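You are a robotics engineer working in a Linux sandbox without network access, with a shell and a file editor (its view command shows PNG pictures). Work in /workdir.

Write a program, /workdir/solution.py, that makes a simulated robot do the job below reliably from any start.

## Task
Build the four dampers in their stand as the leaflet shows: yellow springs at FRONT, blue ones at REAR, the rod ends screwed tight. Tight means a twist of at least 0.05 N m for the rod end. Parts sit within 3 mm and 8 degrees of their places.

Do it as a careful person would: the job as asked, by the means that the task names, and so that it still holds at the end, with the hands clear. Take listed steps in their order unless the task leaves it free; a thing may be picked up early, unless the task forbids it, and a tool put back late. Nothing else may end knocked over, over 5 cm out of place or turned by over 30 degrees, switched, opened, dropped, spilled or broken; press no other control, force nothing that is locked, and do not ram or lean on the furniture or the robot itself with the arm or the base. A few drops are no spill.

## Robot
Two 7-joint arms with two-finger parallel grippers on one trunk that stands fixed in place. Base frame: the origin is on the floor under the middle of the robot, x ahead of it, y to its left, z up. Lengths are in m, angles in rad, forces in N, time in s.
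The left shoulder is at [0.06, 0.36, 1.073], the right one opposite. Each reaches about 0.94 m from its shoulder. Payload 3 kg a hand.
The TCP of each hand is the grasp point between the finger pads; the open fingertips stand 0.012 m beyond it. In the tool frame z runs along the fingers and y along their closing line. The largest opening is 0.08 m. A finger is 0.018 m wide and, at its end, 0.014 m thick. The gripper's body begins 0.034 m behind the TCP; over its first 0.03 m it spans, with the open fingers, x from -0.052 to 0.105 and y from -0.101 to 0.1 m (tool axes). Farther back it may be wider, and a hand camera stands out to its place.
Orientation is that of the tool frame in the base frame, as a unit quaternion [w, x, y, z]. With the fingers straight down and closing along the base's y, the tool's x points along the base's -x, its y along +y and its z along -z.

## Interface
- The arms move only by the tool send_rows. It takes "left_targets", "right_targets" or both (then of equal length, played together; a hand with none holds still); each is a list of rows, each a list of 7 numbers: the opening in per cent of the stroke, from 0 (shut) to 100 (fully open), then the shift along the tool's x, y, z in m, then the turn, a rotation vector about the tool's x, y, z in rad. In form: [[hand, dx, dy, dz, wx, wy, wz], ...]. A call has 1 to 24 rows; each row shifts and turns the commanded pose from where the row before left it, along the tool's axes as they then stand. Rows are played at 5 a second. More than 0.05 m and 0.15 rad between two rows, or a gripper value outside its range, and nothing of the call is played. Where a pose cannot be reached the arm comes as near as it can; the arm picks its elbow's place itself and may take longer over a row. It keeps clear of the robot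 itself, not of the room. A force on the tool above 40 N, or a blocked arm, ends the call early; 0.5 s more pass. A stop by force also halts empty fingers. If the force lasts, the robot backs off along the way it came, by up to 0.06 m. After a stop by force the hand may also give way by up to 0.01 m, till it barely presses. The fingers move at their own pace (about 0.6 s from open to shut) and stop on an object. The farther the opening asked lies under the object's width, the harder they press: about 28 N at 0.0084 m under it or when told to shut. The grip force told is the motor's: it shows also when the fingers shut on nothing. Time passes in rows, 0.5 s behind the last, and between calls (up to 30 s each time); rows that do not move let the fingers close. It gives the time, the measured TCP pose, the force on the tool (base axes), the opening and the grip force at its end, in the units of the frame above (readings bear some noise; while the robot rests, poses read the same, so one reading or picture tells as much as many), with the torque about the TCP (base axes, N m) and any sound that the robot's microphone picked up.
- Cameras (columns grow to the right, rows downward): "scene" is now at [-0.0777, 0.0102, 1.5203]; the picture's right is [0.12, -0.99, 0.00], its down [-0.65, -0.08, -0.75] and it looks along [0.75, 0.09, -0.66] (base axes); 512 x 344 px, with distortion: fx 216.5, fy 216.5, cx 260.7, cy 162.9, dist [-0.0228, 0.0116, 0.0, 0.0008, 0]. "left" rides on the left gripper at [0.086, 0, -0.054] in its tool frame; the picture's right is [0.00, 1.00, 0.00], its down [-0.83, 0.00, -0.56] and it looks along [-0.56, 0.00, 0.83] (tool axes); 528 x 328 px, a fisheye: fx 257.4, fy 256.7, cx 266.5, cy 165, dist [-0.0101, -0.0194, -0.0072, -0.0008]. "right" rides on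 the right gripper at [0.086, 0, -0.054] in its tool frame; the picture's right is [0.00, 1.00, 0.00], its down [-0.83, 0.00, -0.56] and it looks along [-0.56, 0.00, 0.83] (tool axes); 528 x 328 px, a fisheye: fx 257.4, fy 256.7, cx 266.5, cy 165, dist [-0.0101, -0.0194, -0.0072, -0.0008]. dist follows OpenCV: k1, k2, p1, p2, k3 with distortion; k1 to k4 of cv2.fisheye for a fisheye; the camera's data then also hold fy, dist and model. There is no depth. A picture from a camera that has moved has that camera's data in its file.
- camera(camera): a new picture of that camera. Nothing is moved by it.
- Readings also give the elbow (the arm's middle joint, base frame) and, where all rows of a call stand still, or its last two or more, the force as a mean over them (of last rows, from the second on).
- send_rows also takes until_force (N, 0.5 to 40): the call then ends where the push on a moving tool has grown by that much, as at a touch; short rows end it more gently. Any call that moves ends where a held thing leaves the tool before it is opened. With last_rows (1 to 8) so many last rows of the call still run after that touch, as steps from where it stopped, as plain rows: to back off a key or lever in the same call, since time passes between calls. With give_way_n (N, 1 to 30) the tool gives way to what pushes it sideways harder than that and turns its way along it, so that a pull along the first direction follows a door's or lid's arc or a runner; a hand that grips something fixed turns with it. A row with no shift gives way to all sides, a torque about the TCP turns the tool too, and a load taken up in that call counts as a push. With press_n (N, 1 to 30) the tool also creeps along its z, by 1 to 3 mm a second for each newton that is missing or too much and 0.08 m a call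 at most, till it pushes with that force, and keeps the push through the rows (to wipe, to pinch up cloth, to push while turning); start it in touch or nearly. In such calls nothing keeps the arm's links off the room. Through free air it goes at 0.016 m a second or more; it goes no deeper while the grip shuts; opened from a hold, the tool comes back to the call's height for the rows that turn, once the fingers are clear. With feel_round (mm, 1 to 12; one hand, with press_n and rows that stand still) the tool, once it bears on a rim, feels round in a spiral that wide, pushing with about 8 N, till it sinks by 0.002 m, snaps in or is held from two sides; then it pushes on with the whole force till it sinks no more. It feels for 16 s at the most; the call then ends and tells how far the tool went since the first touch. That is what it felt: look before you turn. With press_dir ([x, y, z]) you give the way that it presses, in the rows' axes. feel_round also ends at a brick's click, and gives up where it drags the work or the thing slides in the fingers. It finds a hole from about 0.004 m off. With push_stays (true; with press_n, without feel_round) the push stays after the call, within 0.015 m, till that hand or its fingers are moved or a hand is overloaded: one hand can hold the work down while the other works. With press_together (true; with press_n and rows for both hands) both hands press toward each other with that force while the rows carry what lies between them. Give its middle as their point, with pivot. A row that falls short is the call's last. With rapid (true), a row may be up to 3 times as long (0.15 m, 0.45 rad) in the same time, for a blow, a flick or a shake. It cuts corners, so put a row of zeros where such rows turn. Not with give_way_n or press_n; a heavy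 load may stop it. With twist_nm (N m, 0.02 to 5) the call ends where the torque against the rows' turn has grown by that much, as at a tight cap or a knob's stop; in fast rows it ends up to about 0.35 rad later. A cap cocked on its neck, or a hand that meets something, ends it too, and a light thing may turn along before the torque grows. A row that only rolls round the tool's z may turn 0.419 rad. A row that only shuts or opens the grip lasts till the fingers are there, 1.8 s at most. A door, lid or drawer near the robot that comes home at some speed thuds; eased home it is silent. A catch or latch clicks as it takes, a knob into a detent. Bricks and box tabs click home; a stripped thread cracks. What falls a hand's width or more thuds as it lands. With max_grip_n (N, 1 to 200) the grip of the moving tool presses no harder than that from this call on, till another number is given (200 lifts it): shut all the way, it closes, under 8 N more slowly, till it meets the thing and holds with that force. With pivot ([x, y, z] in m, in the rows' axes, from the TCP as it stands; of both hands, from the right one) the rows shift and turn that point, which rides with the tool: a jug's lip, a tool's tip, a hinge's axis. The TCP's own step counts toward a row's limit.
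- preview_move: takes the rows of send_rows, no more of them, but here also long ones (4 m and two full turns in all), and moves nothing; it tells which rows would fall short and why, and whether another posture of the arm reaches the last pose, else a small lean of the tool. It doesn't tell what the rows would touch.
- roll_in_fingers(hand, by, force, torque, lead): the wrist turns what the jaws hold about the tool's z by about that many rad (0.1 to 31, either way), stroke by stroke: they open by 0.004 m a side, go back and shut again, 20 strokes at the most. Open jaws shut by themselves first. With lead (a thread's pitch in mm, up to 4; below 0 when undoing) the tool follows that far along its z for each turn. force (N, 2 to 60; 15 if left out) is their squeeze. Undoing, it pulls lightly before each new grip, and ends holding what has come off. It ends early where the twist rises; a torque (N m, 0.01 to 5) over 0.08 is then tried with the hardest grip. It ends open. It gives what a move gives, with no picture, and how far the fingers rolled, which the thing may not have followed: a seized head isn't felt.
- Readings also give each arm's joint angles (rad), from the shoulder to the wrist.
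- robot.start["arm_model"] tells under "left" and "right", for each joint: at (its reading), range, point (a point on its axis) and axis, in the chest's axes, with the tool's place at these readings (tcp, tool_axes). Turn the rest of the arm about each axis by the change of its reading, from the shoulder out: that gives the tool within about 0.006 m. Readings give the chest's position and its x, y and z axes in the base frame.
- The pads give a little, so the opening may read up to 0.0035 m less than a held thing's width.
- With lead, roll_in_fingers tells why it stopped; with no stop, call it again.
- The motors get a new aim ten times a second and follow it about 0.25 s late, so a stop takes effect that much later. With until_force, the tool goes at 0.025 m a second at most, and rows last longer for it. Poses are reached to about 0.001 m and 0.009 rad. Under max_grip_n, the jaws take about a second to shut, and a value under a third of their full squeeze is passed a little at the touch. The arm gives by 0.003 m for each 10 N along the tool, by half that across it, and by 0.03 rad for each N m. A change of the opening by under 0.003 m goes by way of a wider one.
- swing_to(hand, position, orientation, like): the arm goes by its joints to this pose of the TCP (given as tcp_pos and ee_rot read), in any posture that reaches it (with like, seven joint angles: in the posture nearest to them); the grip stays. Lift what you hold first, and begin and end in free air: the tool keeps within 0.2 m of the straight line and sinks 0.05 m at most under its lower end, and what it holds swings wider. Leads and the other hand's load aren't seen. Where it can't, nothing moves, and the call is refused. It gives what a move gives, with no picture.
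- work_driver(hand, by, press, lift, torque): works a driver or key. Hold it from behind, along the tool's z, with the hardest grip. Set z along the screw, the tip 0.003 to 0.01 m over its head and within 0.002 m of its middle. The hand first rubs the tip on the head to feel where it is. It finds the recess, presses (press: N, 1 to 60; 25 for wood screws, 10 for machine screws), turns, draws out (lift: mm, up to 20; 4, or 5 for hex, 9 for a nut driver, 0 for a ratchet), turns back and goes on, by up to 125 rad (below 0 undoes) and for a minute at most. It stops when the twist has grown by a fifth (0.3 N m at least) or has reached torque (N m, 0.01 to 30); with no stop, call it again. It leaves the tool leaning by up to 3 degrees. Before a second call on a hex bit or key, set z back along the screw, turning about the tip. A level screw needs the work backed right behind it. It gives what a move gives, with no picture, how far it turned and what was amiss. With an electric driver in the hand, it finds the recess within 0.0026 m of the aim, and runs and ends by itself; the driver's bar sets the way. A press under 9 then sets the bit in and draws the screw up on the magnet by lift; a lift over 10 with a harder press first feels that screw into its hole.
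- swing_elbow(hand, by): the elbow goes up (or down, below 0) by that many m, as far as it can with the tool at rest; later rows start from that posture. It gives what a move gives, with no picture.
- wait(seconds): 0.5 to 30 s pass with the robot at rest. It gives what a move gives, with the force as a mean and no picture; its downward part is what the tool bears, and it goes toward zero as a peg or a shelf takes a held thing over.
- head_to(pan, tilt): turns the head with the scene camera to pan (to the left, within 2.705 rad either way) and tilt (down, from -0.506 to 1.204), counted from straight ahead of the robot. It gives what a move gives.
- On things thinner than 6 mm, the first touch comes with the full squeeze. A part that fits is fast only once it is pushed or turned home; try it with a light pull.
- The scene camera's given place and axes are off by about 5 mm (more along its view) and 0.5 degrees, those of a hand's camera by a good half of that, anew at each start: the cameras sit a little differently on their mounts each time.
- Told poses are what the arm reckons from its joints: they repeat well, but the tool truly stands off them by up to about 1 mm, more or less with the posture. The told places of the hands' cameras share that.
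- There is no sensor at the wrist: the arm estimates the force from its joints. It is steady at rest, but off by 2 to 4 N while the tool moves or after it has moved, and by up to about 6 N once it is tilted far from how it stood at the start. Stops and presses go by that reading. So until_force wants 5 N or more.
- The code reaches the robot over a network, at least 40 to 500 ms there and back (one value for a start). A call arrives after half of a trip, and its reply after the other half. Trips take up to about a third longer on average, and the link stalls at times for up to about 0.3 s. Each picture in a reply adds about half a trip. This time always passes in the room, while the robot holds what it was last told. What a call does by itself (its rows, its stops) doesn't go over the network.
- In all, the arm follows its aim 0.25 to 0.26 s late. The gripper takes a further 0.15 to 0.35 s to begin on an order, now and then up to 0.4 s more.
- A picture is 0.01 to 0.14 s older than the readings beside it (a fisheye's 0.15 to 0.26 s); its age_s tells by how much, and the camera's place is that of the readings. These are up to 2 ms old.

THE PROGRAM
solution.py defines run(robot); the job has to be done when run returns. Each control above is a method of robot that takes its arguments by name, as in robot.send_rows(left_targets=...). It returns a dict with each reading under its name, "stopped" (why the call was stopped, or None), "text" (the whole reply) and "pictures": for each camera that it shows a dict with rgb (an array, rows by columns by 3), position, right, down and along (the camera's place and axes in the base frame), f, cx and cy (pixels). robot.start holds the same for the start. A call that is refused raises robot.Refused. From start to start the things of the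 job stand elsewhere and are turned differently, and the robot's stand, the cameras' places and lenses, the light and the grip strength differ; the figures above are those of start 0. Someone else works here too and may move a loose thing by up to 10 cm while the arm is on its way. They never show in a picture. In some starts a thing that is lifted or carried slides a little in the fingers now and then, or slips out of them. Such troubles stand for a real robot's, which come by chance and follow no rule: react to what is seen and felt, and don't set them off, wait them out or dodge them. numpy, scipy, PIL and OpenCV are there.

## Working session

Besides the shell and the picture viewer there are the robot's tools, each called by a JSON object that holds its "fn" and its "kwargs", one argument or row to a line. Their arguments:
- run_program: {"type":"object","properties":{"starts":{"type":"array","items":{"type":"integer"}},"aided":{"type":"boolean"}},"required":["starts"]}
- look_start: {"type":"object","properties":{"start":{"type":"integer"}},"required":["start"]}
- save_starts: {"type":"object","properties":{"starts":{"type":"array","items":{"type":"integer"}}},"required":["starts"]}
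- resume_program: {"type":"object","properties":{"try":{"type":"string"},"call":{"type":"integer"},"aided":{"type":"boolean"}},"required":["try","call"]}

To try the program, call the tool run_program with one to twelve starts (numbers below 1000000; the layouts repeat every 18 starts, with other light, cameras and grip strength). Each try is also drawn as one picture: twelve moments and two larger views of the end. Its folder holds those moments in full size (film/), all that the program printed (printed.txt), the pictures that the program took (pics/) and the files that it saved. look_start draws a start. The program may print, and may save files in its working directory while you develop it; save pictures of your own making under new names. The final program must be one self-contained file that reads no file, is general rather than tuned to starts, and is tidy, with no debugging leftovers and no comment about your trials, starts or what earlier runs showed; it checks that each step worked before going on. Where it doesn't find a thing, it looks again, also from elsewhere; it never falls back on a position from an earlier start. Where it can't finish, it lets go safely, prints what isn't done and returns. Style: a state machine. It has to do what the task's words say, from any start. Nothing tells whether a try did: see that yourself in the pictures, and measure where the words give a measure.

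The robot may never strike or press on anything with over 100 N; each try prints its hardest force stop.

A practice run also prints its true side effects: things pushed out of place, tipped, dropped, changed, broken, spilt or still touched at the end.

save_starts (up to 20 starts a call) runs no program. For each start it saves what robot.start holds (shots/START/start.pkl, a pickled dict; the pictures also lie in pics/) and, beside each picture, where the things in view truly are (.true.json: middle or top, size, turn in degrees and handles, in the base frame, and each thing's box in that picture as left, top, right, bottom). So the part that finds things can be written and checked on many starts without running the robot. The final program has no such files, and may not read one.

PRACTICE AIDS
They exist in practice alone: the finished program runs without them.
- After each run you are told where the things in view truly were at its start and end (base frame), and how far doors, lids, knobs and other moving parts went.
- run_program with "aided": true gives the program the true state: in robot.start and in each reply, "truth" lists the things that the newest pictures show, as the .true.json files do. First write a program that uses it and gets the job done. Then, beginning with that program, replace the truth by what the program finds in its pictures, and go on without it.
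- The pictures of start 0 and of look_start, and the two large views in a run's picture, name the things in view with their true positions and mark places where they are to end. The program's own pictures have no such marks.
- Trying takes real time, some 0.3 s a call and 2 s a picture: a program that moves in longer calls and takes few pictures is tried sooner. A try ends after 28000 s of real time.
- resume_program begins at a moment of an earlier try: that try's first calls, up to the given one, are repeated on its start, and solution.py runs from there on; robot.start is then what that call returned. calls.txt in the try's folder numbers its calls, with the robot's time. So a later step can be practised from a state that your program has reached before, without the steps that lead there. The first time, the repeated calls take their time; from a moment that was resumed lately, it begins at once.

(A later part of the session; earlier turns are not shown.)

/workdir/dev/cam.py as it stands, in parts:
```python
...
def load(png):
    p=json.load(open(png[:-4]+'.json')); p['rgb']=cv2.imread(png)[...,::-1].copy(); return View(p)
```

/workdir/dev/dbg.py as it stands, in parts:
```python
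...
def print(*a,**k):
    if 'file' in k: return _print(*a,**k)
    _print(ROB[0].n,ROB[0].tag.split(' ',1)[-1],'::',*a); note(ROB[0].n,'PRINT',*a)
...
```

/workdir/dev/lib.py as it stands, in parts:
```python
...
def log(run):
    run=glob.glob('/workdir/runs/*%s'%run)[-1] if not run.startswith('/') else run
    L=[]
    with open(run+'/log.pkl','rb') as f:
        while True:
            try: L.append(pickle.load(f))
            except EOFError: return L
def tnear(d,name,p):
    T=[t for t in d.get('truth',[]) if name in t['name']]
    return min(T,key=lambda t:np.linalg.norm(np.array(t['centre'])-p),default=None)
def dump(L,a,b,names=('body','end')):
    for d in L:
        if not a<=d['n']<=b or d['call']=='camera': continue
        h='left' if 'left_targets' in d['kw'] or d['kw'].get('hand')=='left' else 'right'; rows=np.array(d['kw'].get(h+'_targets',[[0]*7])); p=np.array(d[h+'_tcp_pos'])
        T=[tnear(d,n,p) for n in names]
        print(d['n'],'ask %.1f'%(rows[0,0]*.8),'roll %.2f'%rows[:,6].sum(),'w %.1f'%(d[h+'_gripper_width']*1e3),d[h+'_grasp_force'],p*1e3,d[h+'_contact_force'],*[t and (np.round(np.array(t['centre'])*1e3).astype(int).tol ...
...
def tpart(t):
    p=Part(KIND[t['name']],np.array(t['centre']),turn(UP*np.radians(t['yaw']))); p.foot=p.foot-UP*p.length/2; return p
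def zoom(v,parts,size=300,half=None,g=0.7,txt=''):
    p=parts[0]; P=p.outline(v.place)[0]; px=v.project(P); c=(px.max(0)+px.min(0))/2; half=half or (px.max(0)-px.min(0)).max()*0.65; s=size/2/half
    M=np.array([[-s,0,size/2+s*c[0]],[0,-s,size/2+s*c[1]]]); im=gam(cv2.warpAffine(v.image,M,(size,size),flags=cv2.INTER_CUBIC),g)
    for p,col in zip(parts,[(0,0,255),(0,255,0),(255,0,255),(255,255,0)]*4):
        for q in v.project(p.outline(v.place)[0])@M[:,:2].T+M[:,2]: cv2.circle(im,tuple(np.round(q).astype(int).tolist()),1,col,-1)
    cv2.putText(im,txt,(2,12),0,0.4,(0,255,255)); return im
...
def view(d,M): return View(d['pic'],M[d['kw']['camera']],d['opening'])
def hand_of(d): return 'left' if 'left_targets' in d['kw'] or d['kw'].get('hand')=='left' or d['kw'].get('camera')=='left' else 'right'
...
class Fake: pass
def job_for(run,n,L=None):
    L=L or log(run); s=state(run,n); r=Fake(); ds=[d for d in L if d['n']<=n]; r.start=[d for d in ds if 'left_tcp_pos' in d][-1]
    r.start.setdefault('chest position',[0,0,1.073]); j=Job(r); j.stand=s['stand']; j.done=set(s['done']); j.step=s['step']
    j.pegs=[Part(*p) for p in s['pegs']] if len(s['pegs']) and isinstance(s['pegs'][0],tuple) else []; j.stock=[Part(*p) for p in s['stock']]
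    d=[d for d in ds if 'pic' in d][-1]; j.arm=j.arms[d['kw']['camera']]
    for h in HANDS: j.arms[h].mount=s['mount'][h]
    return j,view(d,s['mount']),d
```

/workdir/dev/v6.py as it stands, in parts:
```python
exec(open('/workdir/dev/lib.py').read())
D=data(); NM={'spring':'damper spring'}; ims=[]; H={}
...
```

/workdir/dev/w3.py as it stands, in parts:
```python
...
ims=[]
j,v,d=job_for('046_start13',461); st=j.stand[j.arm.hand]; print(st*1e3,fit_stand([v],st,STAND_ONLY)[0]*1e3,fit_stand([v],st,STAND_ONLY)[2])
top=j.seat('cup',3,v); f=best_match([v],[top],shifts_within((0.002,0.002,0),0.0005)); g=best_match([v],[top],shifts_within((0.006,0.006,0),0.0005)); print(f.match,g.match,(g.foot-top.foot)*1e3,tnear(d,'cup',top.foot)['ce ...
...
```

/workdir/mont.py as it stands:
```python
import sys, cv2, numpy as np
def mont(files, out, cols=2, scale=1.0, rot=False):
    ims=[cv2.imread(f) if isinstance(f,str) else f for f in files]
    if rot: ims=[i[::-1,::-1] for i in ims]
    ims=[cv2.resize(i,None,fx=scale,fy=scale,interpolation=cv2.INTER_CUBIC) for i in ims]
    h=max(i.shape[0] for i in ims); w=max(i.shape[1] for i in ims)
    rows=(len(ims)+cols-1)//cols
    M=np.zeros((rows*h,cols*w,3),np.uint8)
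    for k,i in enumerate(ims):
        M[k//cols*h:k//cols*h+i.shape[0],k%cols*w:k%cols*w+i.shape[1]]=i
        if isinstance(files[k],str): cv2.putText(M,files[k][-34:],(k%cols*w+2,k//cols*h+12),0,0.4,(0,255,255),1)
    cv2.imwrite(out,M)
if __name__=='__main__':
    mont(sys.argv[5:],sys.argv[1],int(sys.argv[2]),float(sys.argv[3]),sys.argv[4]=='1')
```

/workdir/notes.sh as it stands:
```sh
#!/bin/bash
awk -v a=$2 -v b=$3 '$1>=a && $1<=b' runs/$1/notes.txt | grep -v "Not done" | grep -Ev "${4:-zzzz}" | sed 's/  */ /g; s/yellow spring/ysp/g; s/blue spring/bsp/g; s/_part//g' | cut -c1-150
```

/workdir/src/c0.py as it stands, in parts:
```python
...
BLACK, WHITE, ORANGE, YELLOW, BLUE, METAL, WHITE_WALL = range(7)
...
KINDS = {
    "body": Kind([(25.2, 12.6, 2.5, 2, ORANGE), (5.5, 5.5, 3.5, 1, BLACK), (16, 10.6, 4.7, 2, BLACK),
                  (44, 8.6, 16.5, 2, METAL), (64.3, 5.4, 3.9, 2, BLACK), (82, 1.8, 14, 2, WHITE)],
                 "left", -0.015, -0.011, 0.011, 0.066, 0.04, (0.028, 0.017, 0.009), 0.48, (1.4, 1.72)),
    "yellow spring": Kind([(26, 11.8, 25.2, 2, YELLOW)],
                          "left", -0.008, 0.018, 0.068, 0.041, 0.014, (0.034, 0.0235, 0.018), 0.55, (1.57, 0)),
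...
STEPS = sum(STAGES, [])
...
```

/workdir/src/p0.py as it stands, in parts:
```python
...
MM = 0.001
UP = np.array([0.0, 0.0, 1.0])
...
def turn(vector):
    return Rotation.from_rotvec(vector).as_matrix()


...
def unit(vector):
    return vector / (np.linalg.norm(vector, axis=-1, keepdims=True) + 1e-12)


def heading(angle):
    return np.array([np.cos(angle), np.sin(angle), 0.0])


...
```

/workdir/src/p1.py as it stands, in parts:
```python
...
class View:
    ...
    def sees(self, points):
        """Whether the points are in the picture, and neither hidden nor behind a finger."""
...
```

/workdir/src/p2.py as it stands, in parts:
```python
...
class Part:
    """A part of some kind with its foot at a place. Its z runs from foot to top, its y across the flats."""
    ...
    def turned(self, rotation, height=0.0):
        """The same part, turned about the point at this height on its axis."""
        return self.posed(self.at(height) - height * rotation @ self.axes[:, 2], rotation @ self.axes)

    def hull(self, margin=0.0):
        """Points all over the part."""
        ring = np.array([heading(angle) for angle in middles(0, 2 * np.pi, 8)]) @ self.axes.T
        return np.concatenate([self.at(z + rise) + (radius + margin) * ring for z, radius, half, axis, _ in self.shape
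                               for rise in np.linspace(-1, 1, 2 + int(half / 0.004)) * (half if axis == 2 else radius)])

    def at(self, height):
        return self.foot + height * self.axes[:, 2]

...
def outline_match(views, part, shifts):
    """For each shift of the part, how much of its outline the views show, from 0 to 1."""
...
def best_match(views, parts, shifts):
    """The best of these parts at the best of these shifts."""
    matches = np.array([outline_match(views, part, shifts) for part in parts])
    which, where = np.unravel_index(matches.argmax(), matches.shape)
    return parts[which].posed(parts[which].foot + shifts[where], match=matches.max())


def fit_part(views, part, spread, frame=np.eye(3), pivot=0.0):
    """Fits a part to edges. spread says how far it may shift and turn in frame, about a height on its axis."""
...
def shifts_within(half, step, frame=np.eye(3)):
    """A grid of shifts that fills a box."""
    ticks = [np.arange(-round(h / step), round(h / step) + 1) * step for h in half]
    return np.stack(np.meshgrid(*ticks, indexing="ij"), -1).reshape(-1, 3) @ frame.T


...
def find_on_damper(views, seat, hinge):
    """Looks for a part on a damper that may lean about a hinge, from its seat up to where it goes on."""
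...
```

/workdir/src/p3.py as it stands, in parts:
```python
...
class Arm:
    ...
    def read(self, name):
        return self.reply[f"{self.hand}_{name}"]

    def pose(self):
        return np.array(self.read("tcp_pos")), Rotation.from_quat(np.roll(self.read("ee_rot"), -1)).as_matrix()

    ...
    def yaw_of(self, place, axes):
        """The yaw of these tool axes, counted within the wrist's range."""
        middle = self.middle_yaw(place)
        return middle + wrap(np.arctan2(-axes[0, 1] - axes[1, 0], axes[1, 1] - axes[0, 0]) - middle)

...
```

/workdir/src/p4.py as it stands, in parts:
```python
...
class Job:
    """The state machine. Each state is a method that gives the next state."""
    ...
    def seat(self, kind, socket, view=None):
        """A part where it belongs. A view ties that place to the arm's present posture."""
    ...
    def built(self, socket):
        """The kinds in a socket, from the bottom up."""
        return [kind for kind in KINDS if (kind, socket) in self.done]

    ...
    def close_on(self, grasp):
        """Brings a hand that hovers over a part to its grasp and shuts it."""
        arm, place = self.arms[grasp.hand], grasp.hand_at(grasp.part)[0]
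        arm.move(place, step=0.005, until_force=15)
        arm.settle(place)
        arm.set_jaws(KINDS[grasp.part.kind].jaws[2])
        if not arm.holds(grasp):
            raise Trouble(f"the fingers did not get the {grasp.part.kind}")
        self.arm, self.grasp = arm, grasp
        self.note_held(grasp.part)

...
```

```bash
cd /workdir && cat >> dev/lib.py <<'E'
def sets(pat='*'):
    for f in sorted(glob.glob('/workdir/tmp/set/%s.pkl'%pat)):
        yield (os.path.basename(f)[:-4],)+pickle.load(open(f,'rb'))
ORDER=['damper body','damper spring','spring cup','rod end']
def true_socket(d,k):
    """kinds present in socket k by the truth, and the body's lean"""
    out=[]; lean=0
    for name,z,kind in zip(ORDER,(.797,.804,.832,.854),('body','yellow spring' if k<2 else 'blue spring','cup','rod end')):
        c=np.array([.765,.0347+(1.5-k)*.056,z]); t=tnear(d,name,c)
        if not t or abs(t['centre'][2]-z)>0.006 or np.linalg.norm(t['centre']-c)>0.03: break
        out.append(kind); lean=lean or t['tilt']
    return out,lean
def job_of(stand,mount,d):
    r=Fake(); r.start=d['reply']; r.start.setdefault('chest position',[0,0,1.073]); j=Job(r); j.stand=stand; j.arm=j.arms[d['kw']['camera']]
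    j.done={(kind,k) for k in range(4) for kind in true_socket(d,k)[0]}; w=d['tag'].split(); j.step=(' '.join(w[1:-1]),int(w[-1])); return j
def q(x): return 'n%d %s'%(len(x),np.round(np.percentile(x,[0,2,10,50,90,98,100]),2)) if len(x) else 'none'
E
cat > dev/w5.py <<'E'
exec(open('dev/lib.py').read())
from collections import defaultdict
def damper(j,socket,view=None):
    body=j.seat('body',socket,view)
    shape=[np.add(c,[(KINDS[k].seat-KINDS['body'].seat)/MM,0,0,0,0]) for k in j.built(socket) for c in KINDS[k].shape if c[3]==2 and (k!='body' or c[0]>20)]
    return Part('body',body.foot,body.axes,shape)
R=defaultdict(list); rng=np.random.default_rng(0); t0=time.time()
for run,stand,mount,C in sets():
    for d in C:
        if not d['tag'].startswith(('insert','run_down')): continue
        if d['tag'].startswith('run_down') and rng.random()<0.6 and true_socket(d,int(d['tag'][-1]))[1]<4: continue
        j=job_of(stand,mount,d); k=j.step[1]; kinds,lean=true_socket(d,k)
        if not kinds or (j.step[0]=='rod end' and j.arm.aim[2]<0.872): continue
        v=view(d,mount); D=damper(j,k,v); S=shifts_within((0.0015,0.0015,0),0.0005)
        m=best_match([v],[D],S).match; key=(d['tag'].split()[0],kinds[-1].split()[-1])
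        if lean>=4: print(run,d['n'],d['tag'],'lean',lean,'%.2f'%m); continue
        R[key].append(m); R[key+('lean12',)].append(best_match([v],[D.turned(turn(heading(rng.uniform(0,7))*0.2),0.0055)],S).match)
        if m<0.5: print(run,d['n'],d['tag'],kinds[-1],'%.2f'%m,'%.2f'%v.sees(D.hull()).mean())
for k in sorted(R): print(k,q(R[k]))
print(time.time()-t0)
E
python3 dev/w5.py
```

```text
037_start1 471 run_down tightening 3 lean 16 0.18
037_start1 573 run_down tightening 3 lean 15 0.09
046_start12 290 insert_part cup 0 lean 180 0.96
046_start12 383 insert_part rod end 0 lean 180 0.97
046_start12 387 insert_part rod end 0 lean 180 0.96
046_start12 391 insert_part rod end 0 lean 180 0.97
046_start12 395 insert_part rod end 0 lean 180 0.95
046_start12 405 insert_part rod end 0 lean 180 0.96
046_start12 409 insert_part rod end 0 lean 180 0.96
046_start12 413 insert_part rod end 0 lean 180 0.97
046_start12 1238 run_down tightening 0 lean 180 0.88
046_start12 1249 run_down tightening 0 lean 180 0.82
046_start12 1261 run_down tightening 0 lean 180 0.86
046_start12 1273 run_down tightening 0 lean 180 0.82
046_start12 1285 run_down tightening 0 lean 180 0.83
046_start12 1297 run_down tightening 0 lean 180 0.83
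046_start12 1309 run_down tightening 0 lean 180 0.83
046_start12 1321 run_down tightening 0 lean 180 0.82
046_start12 1333 run_down tightening 0 lean 180 0.83
046_start12 1345 run_down tightening 0 lean 180 0.80
046_start12 1357 run_down tightening 0 lean 180 0.80
046_start12 1369 run_down tightening 0 lean 180 0.81
046_start12 1381 run_down tightening 0 lean 180 0.81
046_start12 1383 run_down tightening 0 lean 180 0.87
046_start12 1385 run_down tightening 0 lean 180 0.88
046_start12 1395 run_down tightening 0 lean 180 0.80
046_start15 1208 insert_part cup 3 lean 180 0.88
046_start15 1229 insert_part rod end 3 lean 180 0.87
046_start15 1270 run_down tightening 3 lean 180 0.79
046_start15 1283 run_down tightening 3 lean 180 0.77
046_start15 1295 run_down tightening 3 lean 180 0.75
046_start15 1307 run_down tightening 3 lean 180 0.79
046_start15 1319 run_down tightening 3 lean 180 0.77
046_start15 1331 run_down tightening 3 lean 180 0.78
046_start15 1343 run_down tightening 3 lean 180 0.78
046_start15 1355 run_down tightening 3 lean 180 0.75
046_start15 1367 run_down tightening 3 lean 180 0.78
046_start15 1379 run_down tightening 3 lean 180 0.77
046_start15 1392 run_down tightening 3 lean 180 0.77
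046_start15 1404 run_down tightening 3 lean 180 0.78
046_start15 1416 run_down tightening 3 lean 180 0.76
('insert_part', 'body') n34 [0.69 0.72 0.79 0.85 0.9  0.91 0.91]
('insert_part', 'body', 'lean12') n34 [0.21 0.22 0.24 0.37 0.5  0.53 0.57]
('insert_part', 'cup') n40 [0.76 0.84 0.89 0.92 0.98 0.99 0.99]
('insert_part', 'cup', 'lean12') n40 [0.08 0.08 0.1  0.18 0.34 0.44 0.5 ]
('insert_part', 'spring') n26 [0.84 0.86 0.88 0.91 0.94 0.94 0.94]
('insert_part', 'spring', 'lean12') n26 [-0.01 -0.    0.07  0.23  0.46  0.52  0.52]
('run_down', 'end') n77 [0.69 0.7  0.73 0.81 0.87 0.9  0.9 ]
('run_down', 'end', 'lean12') n77 [-0.09  0.01  0.05  0.18  0.29  0.35  0.36]
6.535905122756958
```

```bash
cd /workdir && sed -i 's/lean=lean or t\[.tilt.\]/lean=lean or t["tilt"]%180*(kind=="body")/' dev/lib.py; ./notes.sh 046_start12 380 420 "lifted" ; python3 - <<'E'
exec(open('/workdir/dev/lib.py').read())
for run in ['034_start3','034_start7','037_start1','037_start2','046_start12','046_start13','046_start14','046_start15']:
    L=log(run); o=[]
    for i,d in enumerate(L):
        if d['tag'].startswith('insert_part rod') and 'until_force' in d['kw'] and 'until_force' not in L[i+1]['kw'] and L[i+2]['call']=='camera':
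            h=hand_of(d); P=np.array(d[h+'_tcp_pos']); e=tnear(d,'end',P); c=tnear(d,'cup',P); b=tnear(L[i+2],'body',P)
            k=i
            while 'until_force' in L[k]['kw']: k-=1
            e0=tnear(L[k],'end',P); c0=tnear(L[k],'cup',P)
            o.append('%s%d:z%d d%s%s'%('+' if b['centre'][2]>.799 else '-',d['n'],e['centre'][2]*1e3-850,np.round(np.subtract(e0['centre'],c0['centre'])[:2]*1e3).astype(int),np.round(np.subtract(e['centre'],c['centre'])[:2]*1e3).astype(int)))
    print(run,*o)
E
```

```text
383 insert rod end 0 held [ 6.3 0.7 14.9] lean 0.1 err [2 2 2] y-150 t1
383 insert rod end 0 next_seat fit cup m 0.97 [763.2 118.8 826.8] yaw 90 lean 0 err [-1 1 1] y-100 t0
385 insert rod end 0 high 3.6
387 insert rod end 0 held [ 6.3 0.8 14.9] lean 0.1 err [3 3 1] y-150 t1
387 insert rod end 0 next_seat fit cup m 0.97 [762.8 118.9 826.9] yaw 90 lean 0 err [-1 1 1] y-100 t0
389 insert rod end 0 high 3.4
391 insert rod end 0 held [ 6.3 0.6 14.8] lean 0.0 err [2 2 2] y-150 t1
391 insert rod end 0 next_seat fit cup m 0.94 [763.3 119.2 827. ] yaw 90 lean 0 err [-1 1 2] y-100 t0
393 insert rod end 0 high 3.5
395 insert rod end 0 held [ 6.4 0.7 15.2] lean 0.1 err [2 2 1] y-150 t1
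395 insert rod end 0 next_seat fit cup m 0.93 [762.9 118.5 826.7] yaw 90 lean 0 err [-1 1 1] y-100 t0
401 insert rod end 0 high -3.6
403 insert rod end 0 lifts_damper bes body m 0.95 [764.7 119.6 749.4] yaw 90 lean 0 err [ 0 1 -1] y-90 t1
405 insert rod end 0 held [ 6.4 0.7 15.1] lean 0.1 err [2 3 1] y-150 t1
405 insert rod end 0 next_seat fit cup m 0.91 [762.9 118.6 826.7] yaw 90 lean 0 err [-1 1 1] y-100 t0
407 insert rod end 0 high 3.4
409 insert rod end 0 held [ 6.3 0.7 14.9] lean 0.0 err [2 2 1] y-150 t1
409 insert rod end 0 next_seat fit cup m 0.96 [763.2 119.2 826.8] yaw 90 lean 0 err [-1 1 1] y-100 t0
411 insert rod end 0 high 3.9
413 insert rod end 0 held [ 6.3 0.7 14.9] lean 0.1 err [2 3 1] y-150 t1
413 insert rod end 0 next_seat fit cup m 0.97 [763.1 119. 826.9] yaw 90 lean 0 err [-2 1 1] y-100 t0
415 insert rod end 0 high 0.6
417 insert rod end 0 lifts_damper bes body m 0.84 [764.8 119.7 754.8] yaw 90 lean 0 err [1 2 1] y-90 t0
419 insert rod end 0 high 0.1
034_start3 +298:z6 d[-1 -1][1 0] +321:z6 d[-1  0][0 1] +344:z6 d[-1  1][0 0] -370:z2 d[-2  1][14 -1]
034_start7 +326:z6 d[-1  0][0 0] +348:z6 d[-2  0][0 0] +372:z6 d[-1  1][0 0] -394:z9 d[-2  1][-2  0] -400:z9 d[-2  1][-2  1] +409:z6 d[-1  1][0 0]
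037_start1 +318:z6 d[-2 -2][0 0] +343:z6 d[-1 -1][0 0] +371:z6 d[0 0][ 0 -1] +396:z6 d[-2  0][ 0 -1] +404:z6 d[ 0 -1][0 0]
037_start2
046_start12 -385:z9 d[-3 -1][-2 -1] -389:z9 d[-2 -2][-3 -2] -393:z9 d[-2  0][-2  0] -401:z2 d[-4 -2][-4 -3] -407:z9 d[-4  0][-4  0] -411:z9 d[-2 -2][-2 -2] +415:z6 d[-1  0][0 0] +442:z6 d[-3 -1][0 1] -467:z9 d[-3 -1][-3 -1] -473:z9 d[-3  0][-4  0] +481:z9 d[-1 -1][-2 -1] -509:z9 d[-2  0][-3  0] -515:z9 d[-2  0][-3  0] -521:z9 d[-1  0][-2  1] -528:z9 d[-4  0][-5  1] -534:z9 d[-3  2][-3  1] -540:z9 d[-2 -1][-3 -1] +549:z6 d[0 0][0 0]
046_start13 +357:z6 d[ 0 -1][0 0] +383:z6 d[0 0][0 0] +409:z6 d[-1 -1][0 0] +416:z6 d[0 1][0 1] +442:z6 d[0 0][0 0]
046_start14 +1255:z6 d[-1  0][-1  0] +1262:z6 d[-1  0][0 0] +1343:z6 d[-2  0][1 0]
046_start15 -728:z9 d[-3 -1][-3 -1] -735:z6 d[-2 -1][-1 -1] +743:z6 d[-1  0][-1  0] +771:z6 d[-2  0][0 0] -796:z9 d[-2  0][-2  0] -802:z9 d[-1  0][-2  0] +810:z6 d[-1  0][0 0] +1233:z6 d[-2  0][0 1] +1241:z6 d[0 1][1 1] +1249:z6 d[0 1][1 1]
```

```bash
cd /workdir && grep -h "rod end . held\|rod end . next_seat" runs/046_*/notes.txt runs/037_start1/notes.txt | awk '{k=$2$3$4$5$6; if(c[FILENAME k]++>=0 && k!=p[$6]) print; p[$6]=k}' | sed 's/  */ /g; s/insert_part//; s/next_seat fit//; s/yaw 90 lean 0//' | cut -c1-90 | paste - - | cut -c1-170; cat > dev/w6.py <<'E'
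exec(open('dev/lib.py').read())
ims=[]
for run,n,foot in(('046_start12',383,[6.3,.7,14.9]),('046_start12',507,None),('046_start15',794,None)):
    j,v,d=job_for(run,n); P,A=j.arm.pose()
    ln=[l for l in open('runs/%s/notes.txt'%run) if l.startswith('%d '%n) and 'held' in l][0]; foot=np.array(ln.split('[')[1].split(']')[0].split(),float)
    p=Part('rod end',P+A@foot*1e-3,turn(UP*j.arm.yaw_of(P,A))); k=j.step[1]
    top=j.seat('cup',k,v); c=fit_part([v],top,np.array([0.001,0.001,0.0002,.01,.01,0])); b=j.seat('body',k,v); rod=Part('body',b.foot,b.axes,[(93,1.8,3,2,WHITE)])
    f=fit_part([v],p,np.array([.002,.002,.0001,.005,.005,0])); print(outline_match([v],p,np.zeros((1,3))),f.match,(f.foot-p.foot)*1e3,(c.foot-top.foot)*1e3,top.foot*1e3,(c.at(.013)-top.at(.013))*1e3)
    ims.append(zoom(v,[c,p,rod],520,75))
cv2.imwrite('tmp/a.png',np.hstack(ims))
E
python3 dev/w6.py
```

```text
383  rod end 0 held [ 6.3 0.7 14.9] lean 0.1 err [2 2 2] y-150 t1	383  rod end 0  cup m 0.97 [763.2 118.8 826.8]  err [-1 1 1] y-100 t0
438  rod end 1 held [ 3.4 0.2 17.2] lean 0.4 err [ 2 1 -1] y-150 t0	438  rod end 1  cup m 0.95 [764.6 63.4 826.3]  err [-1 0 1] y-99 t0
465  rod end 2 held [ 1.1 0.8 16.7] lean 1.5 err [ 1 1 -1] y-170 t2	465  rod end 2  cup m 0.99 [764.5 8.1 826.8]  err [0 1 1] y-120 t0
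507  rod end 3 held [-0. 0.2 15.7] lean 0.4 err [ 2 1 -2] y-180 t0	507  rod end 3  cup m 1.00 [763.3 -48.4 826.6]  err [-1 1 1] y-107 t0
353  rod end 0 held [ 7.1 -0.3 17. ] lean 0.2 err [1 0 0] y-151 t2	353  rod end 0  cup m 0.98 [765.5 118.3 825.9]  err [ 1 -1 1] y-91 t0
380  rod end 1 held [ 3.7 -0.4 16.7] lean 0.1 err [-1 -1 0] y-150 t0	380  rod end 1  cup m 0.99 [765.2 62.2 826. ]  err [-1 -1 1] y-100 t0
406  rod end 2 held [ 1.6 0.4 17.6] lean 0.1 err [1 1 0] y9 t1	406  rod end 2  cup m 0.99 [764.5 5.7 826.4]  err [-1 0 1] y-40 t0
439  rod end 3 held [-0.4 -0.3 15.9] lean 0.7 err [-1 0 0] y180 t1	439  rod end 3  cup m 0.99 [765. -49.4 826.6]  err [-1 0 1] y-90 t0
1251  rod end 2 held [ 1.1 -0.3 16.7] lean 1.3 err [0 1 0] y-170 t0	1251  rod end 2  cup m 1.00 [764.4 8.2 826.1]  err [-1 1 1] y-119 t0
1339  rod end 3 held [-0.5 -0.2 15.9] lean 1.0 err [ 0 1 -1] y-58 t2	1339  rod end 3  cup m 0.99 [764.2 -48. 825.8]  err [-2 1 0] y-104 t0
726  rod end 1 held [ 3.7 -0.4 17.3] lean 0.5 err [1 1 0] y30 t2	726  rod end 1  cup m 0.87 [763.5 62.3 826.4]  err [-1 -1 1] y-20 t0
766  rod end 2 held [ 2.3 -0.3 16.8] lean 1.4 err [0 0 0] y11 t0	766  rod end 2  cup m 0.97 [763.1 6.8 826.4]  err [-2 0 1] y-41 t0
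794  rod end 3 held [ 0.1 -0.4 15.9] lean 0.3 err [ 0 0 -1] y0 t0	794  rod end 3  cup m 1.00 [763.5 -49. 826.3]  err [-1 0 1] y-51 t0
315  rod end 0 held [ 6.6 1. 17.3] d [-0.2 0.7 -0. ] lean 0.8	315  rod end 0 next_seat bes cup m 1.00 [764.2 118.8 826.1] d [-0.5 0. 0. ] 
340  rod end 1 held [ 3.4 0.2 17.2] d [0. 0. 0.] lean 0.2	340  rod end 1 next_seat bes cup m 1.00 [764. 63.5 826.2] d [-1. 0.5 0. ] 
365  rod end 2 held [ 1.6 0.4 17.1] d [0. 0. 0.] lean 0.4	365  rod end 2 next_seat bes cup m 1.00 [764.8 7.2 826.2] d [0. 0.5 0. ] 
392  rod end 3 held [-0.7 0.1 16. ] d [-0.5 0. -0.1] lean 1.7	392  rod end 3 next_seat bes cup m 1.00 [764.1 -49.1 826.3] d [-1. 0. 0.] 
[0.72] 0.7378937800725301 [-0.45 -0.23  0.01] [-1.5  -0.72 -0.1 ] [764.78 119.61 826.85] [-1.53 -0.73 -0.1 ]
[0.49] 0.5181027452150981 [ 0.71 -0.1   0.  ] [-0.76  0.21 -0.07] [764.15 -48.6  826.6 ] [-0.73  0.2  -0.07]
[0.6] 0.6109448928724636 [ 0.23 -0.5   0.01] [-0.9   0.47 -0.05] [764.49 -49.5  826.34] [-0.9   0.48 -0.05]
```

View /workdir/tmp/a.png

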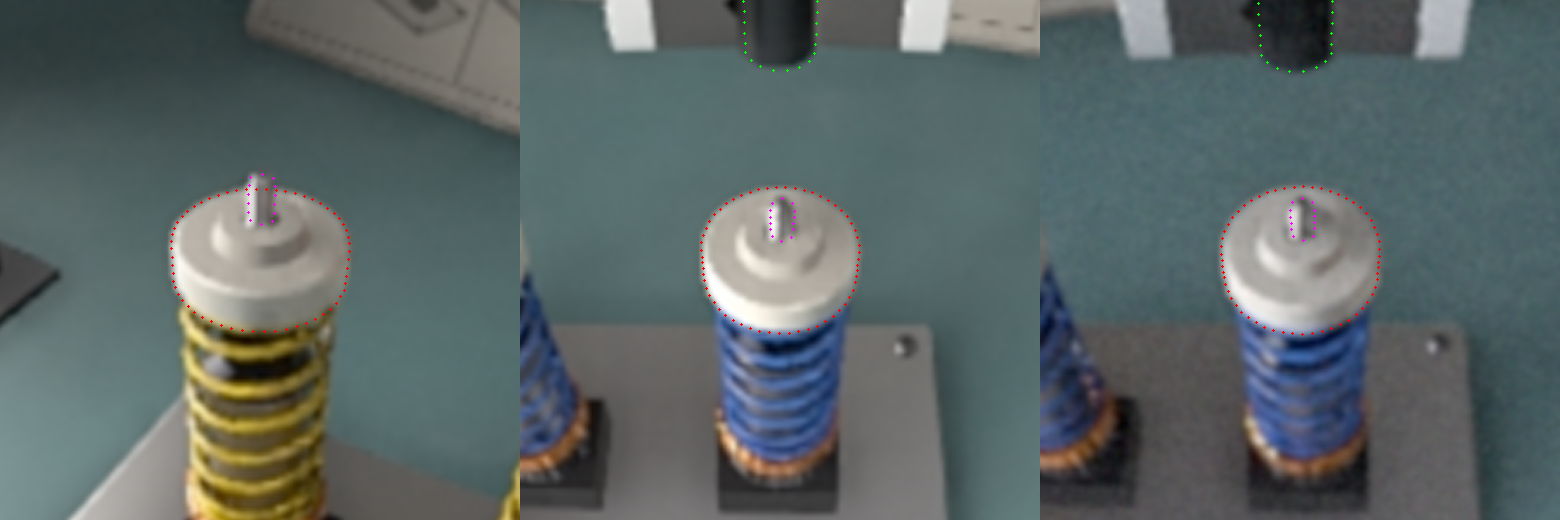

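```bash
cd /workdir && cat > dev/w7.py <<'E'
exec(open('dev/lib.py').read())
from collections import defaultdict
R=defaultdict(list); rng=np.random.default_rng(0); t0=time.time()
def triples(C,tags):
    i=0
    while i+2<len(C):
        T=C[i:i+3]
        if T[0]['tag'].startswith(tags) and all(t['tag']==T[0]['tag'] and t['kw']==T[0]['kw'] for t in T) and T[2]['n']-T[0]['n']<8: yield T; i+=3
        else: i+=1
if __name__=='__main__':
  for run,stand,mount,C in sets():
    seen=Counter()
    for T in triples(C,('examine','find_eye','inspect')):
        j=job_of(stand,mount,T[1]); V=[view(d,mount) for d in T]; k0=j.step[1]
        for k in range(max(k0-1,0),min(k0+2,4)):
            kinds,lean=true_socket(T[1],k); key=(k0,k,len(kinds),lean>3); seen[key]+=1
            if seen[key]>1 or (k!=k0 and len(kinds)==4): continue
            hinge=j.seat('body',k).at(.0055); allk=[q for q in KINDS if (q,k) in STEPS]
            if kinds:
                s=j.seat(kinds[-1],k); p=find_on_damper(V,s,hinge); R[kinds[-1].split()[-1],'present'].append(p.match); R[kinds[-1].split()[-1],'leanerr'].append(np.degrees(np.arccos(unit(p.at(p.length/2)-hinge)[2]))-lean)
                if kinds[-1]!='rod end': R[kinds[-1].split()[-1],'high'].append((p.foot-s.foot)[2]*1e3)
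            if len(kinds)<4: p=find_on_damper(V,j.seat(allk[len(kinds)],k),hinge); R[p.kind.split()[-1],'absent'].append(p.match)
    for T in triples(C,('find_part',)):
        j=job_of(stand,mount,T[1]); V=[view(d,mount) for d in T]; h=j.arm.hand; seen[h]+=1
        if seen[h]>1: continue
        for t in T[1]['truth']:
            p=tpart(t)
            if KINDS[p.kind].hand!=h or t['tilt']>2 or abs(p.foot[1]-.035)<.1: continue
            p.foot[2]=stand[h][2]+KINDS[p.kind].tray; f=fit_part(V,best_match(V,[p],shifts_within((.002,.002,0),.0005)),np.array([.003,.003,.003,.002,.002,0]))
            if f.match>KINDS[p.kind].match: R[p.kind,'tray dz'].append((f.foot-p.foot)[2]*1e3)
  for k in sorted(R): print(k,q(R[k]))
  print(time.time()-t0)
E
python3 dev/w7.py; grep -h "check_part.*bes" runs/0{34,37,40,46}_*/notes.txt | sed 's/.*bes //' | awk '{for(i=1;i<=NF;i++) if($i=="m") print $(i-1),$(i+1)}' | sort -k1,1 -k2,2n | awk '{if(c[$1]++<6) printf "%s %s, ",$1,$2}'; echo;  grep -h "pick_part.*fit.*lean 0" runs/0{34,37,40,46}_*/notes.txt | sed 's/.*fit //' | grep -E "err \[ *-?[0-3] +-?[0-3] " | awk '{for(i=1;i<=NF;i++) if($i=="m") print $(i-1),$(i+1)}' | sort -k1,1 -k2,2n | awk '{if(c[$1]++<6) printf "%s %s, ",$1,$2}'
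```

```text
('body', 'absent') n21 [0.14 0.14 0.16 0.23 0.26 0.28 0.28]
('body', 'high') n15 [-0.79 -0.69 -0.39  0.11  1.7   2.29  2.49]
('body', 'leanerr') n15 [0.25 0.27 0.38 0.7  1.47 1.97 2.13]
('body', 'present') n15 [0.57 0.57 0.59 0.66 0.68 0.69 0.7 ]
('body', 'tray dz') n40 [-2.57 -2.05 -0.95  0.02  0.81  1.1   1.31]
('cup', 'absent') n8 [0.29 0.3  0.33 0.49 0.68 0.68 0.68]
('cup', 'high') n1 [-0.52 -0.52 -0.52 -0.52 -0.52 -0.52 -0.52]
('cup', 'leanerr') n1 [0.72 0.72 0.72 0.72 0.72 0.72 0.72]
('cup', 'present') n1 [0.99 0.99 0.99 0.99 0.99 0.99 0.99]
('cup', 'tray dz') n22 [-2.37 -2.34 -2.16 -0.87  0.11  0.22  0.27]
('end', 'absent') n1 [0.35 0.35 0.35 0.35 0.35 0.35 0.35]
('end', 'leanerr') n18 [-1.08 -0.91 -0.11  0.27  0.56  0.58  0.6 ]
('end', 'present') n18 [0.52 0.57 0.74 0.82 0.87 0.9  0.9 ]
('rod end', 'tray dz') n20 [-2.16 -2.01 -1.76 -0.04  0.81  0.85  0.86]
('spring', 'absent') n15 [-0.01 -0.01 -0.    0.03  0.08  0.09  0.09]
('spring', 'high') n8 [0.7  0.73 0.84 1.16 1.94 2.19 2.25]
('spring', 'leanerr') n8 [0.49 0.5  0.51 0.64 1.8  2.01 2.06]
('spring', 'present') n8 [0.95 0.95 0.96 0.99 1.   1.   1.  ]
('yellow spring', 'tray dz') n20 [-2.14 -1.9  -0.99  0.25  2.31  2.49  2.51]
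160.59525537490845
body 0.57, body 0.58, body 0.60, body 0.60, body 0.60, body 0.61, cup 0.89, cup 0.90, cup 0.94, cup 0.96, cup 0.98, cup 0.99, end 0.04, end 0.84, end 0.85, end 0.88, end 0.88, end 0.89, spring 0.96, spring 0.99, spring 0.99, spring 0.99, spring 0.99, spring 1.00, 
body 0.59, body 0.62, body 0.63, body 0.70, body 0.71, body 0.71, cup 0.63, cup 0.69, cup 0.76, cup 0.84, cup 0.84, cup 0.87, end 0.71, end 0.78, end 0.87, end 0.91, end 0.92, end 0.94, spring 0.70, spring 0.95, spring 0.99, spring 0.99, spring 0.99, spring 1.00, 
```

```bash
cd /workdir && python3 - <<'E'
exec(open('/workdir/dev/lib.py').read())
from collections import defaultdict
R=defaultdict(list); N=defaultdict(list)
for run in ['034_start3','034_start7','037_start1','037_start2','046_start12','046_start13','046_start14','046_start15']:
    L=log(run); seen=Counter()
    for i,d in enumerate(L):
        if d['tag'].startswith('insert_part') and 'until_force' in d['kw'] and 'until_force' not in L[i-1]['kw'] and L[i-1]['call']!='camera':
            seen[d['tag']]+=1
            if seen[d['tag']]>1: continue
            p=L[i-1]; h=hand_of(p); P=np.array(p[h+'_tcp_pos']); w=d['tag'].split(); nm={'spring':'damper spring'}.get(w[-2],w[-2]); e=tnear(p,nm,P); k=int(w[-1])
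            R[nm].append((np.array(e['centre'])-[.7652,.0347+(1.5-k)*.056,0])[:2]*1e3)
    for t,c in seen.items(): N[t.split()[-2]].append(c)
for k,v in R.items(): print(k,len(v),np.median(v,0),np.mean(v,0),np.std(v,0),N[k.split()[-1]])
E
grep -h "insert_part .* high" runs/046_start1[235]/notes.txt | awk '{printf "%s%s ",substr($(NF-3),1,1),$NF}'
```

```text
body 32 [-0.2  0.3] [-0.39 -0.01] [0.81 0.68] [1, 1, 1, 1, 1, 1, 1, 1, 1, 1, 1, 1, 1, 5, 2, 1, 1, 1, 1, 1, 1, 1, 1, 1, 1, 1, 12, 36, 2, 1, 1, 1]
damper spring 28 [-0.2 -0.7] [-0.52 -0.34] [1.77 0.67] [1, 1, 1, 1, 1, 1, 1, 1, 1, 1, 1, 1, 1, 1, 3, 1, 1, 1, 1, 1, 1, 1, 1, 1, 1, 2, 2, 1]
cup 25 [-0.2  0.3] [-0.04  0.1 ] [0.88 0.63] [1, 1, 1, 1, 1, 1, 1, 1, 1, 1, 1, 1, 1, 1, 1, 1, 1, 1, 1, 1, 1, 1, 1, 1, 2]
end 25 [-1.2  0.3] [-1.6  -0.26] [1.17 0.7 ] [1, 1, 1, 1, 1, 1, 1, 3, 1, 1, 1, 2, 7, 1, 3, 7, 1, 1, 2, 1, 2, 1, 3, 1, 6]
b2.1 b-0.6 b-0.3 b0.6 s1.1 s0.4 s0.0 s0.3 c-0.4 c-1.4 c-2.0 c1.9 e3.6 e3.4 e3.5 e-3.6 e3.4 e3.9 e0.6 e0.1 e-1.3 e0.1 e2.6 e2.5 e2.7 e-2.7 e1.5 e0.7 e0.7 e1.4 e1.1 e1.3 e-1.8 e-0.2 b0.4 b-0.3 b0.6 b1.0 s-0.2 s-0.6 s-0.0 s0.1 c-0.3 c0.1 c-1.3 c-0.9 e-0.1 e0.3 e-0.0 e0.2 e-0.1 e0.0 e-0.3 e-0.2 e0.0 b1.3 b0.1 b0.5 b0.4 s45.7 s0.6 s-0.5 s-0.1 c-1.2 c-0.9 c-0.4 e2.9 e0.5 e0.1 e0.2 e0.3 e0.0 e2.1 e2.0 e-0.8 b1.1 s-0.9 c2.1 e-0.9 e-1.0 e-0.8 e-0.1 
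```

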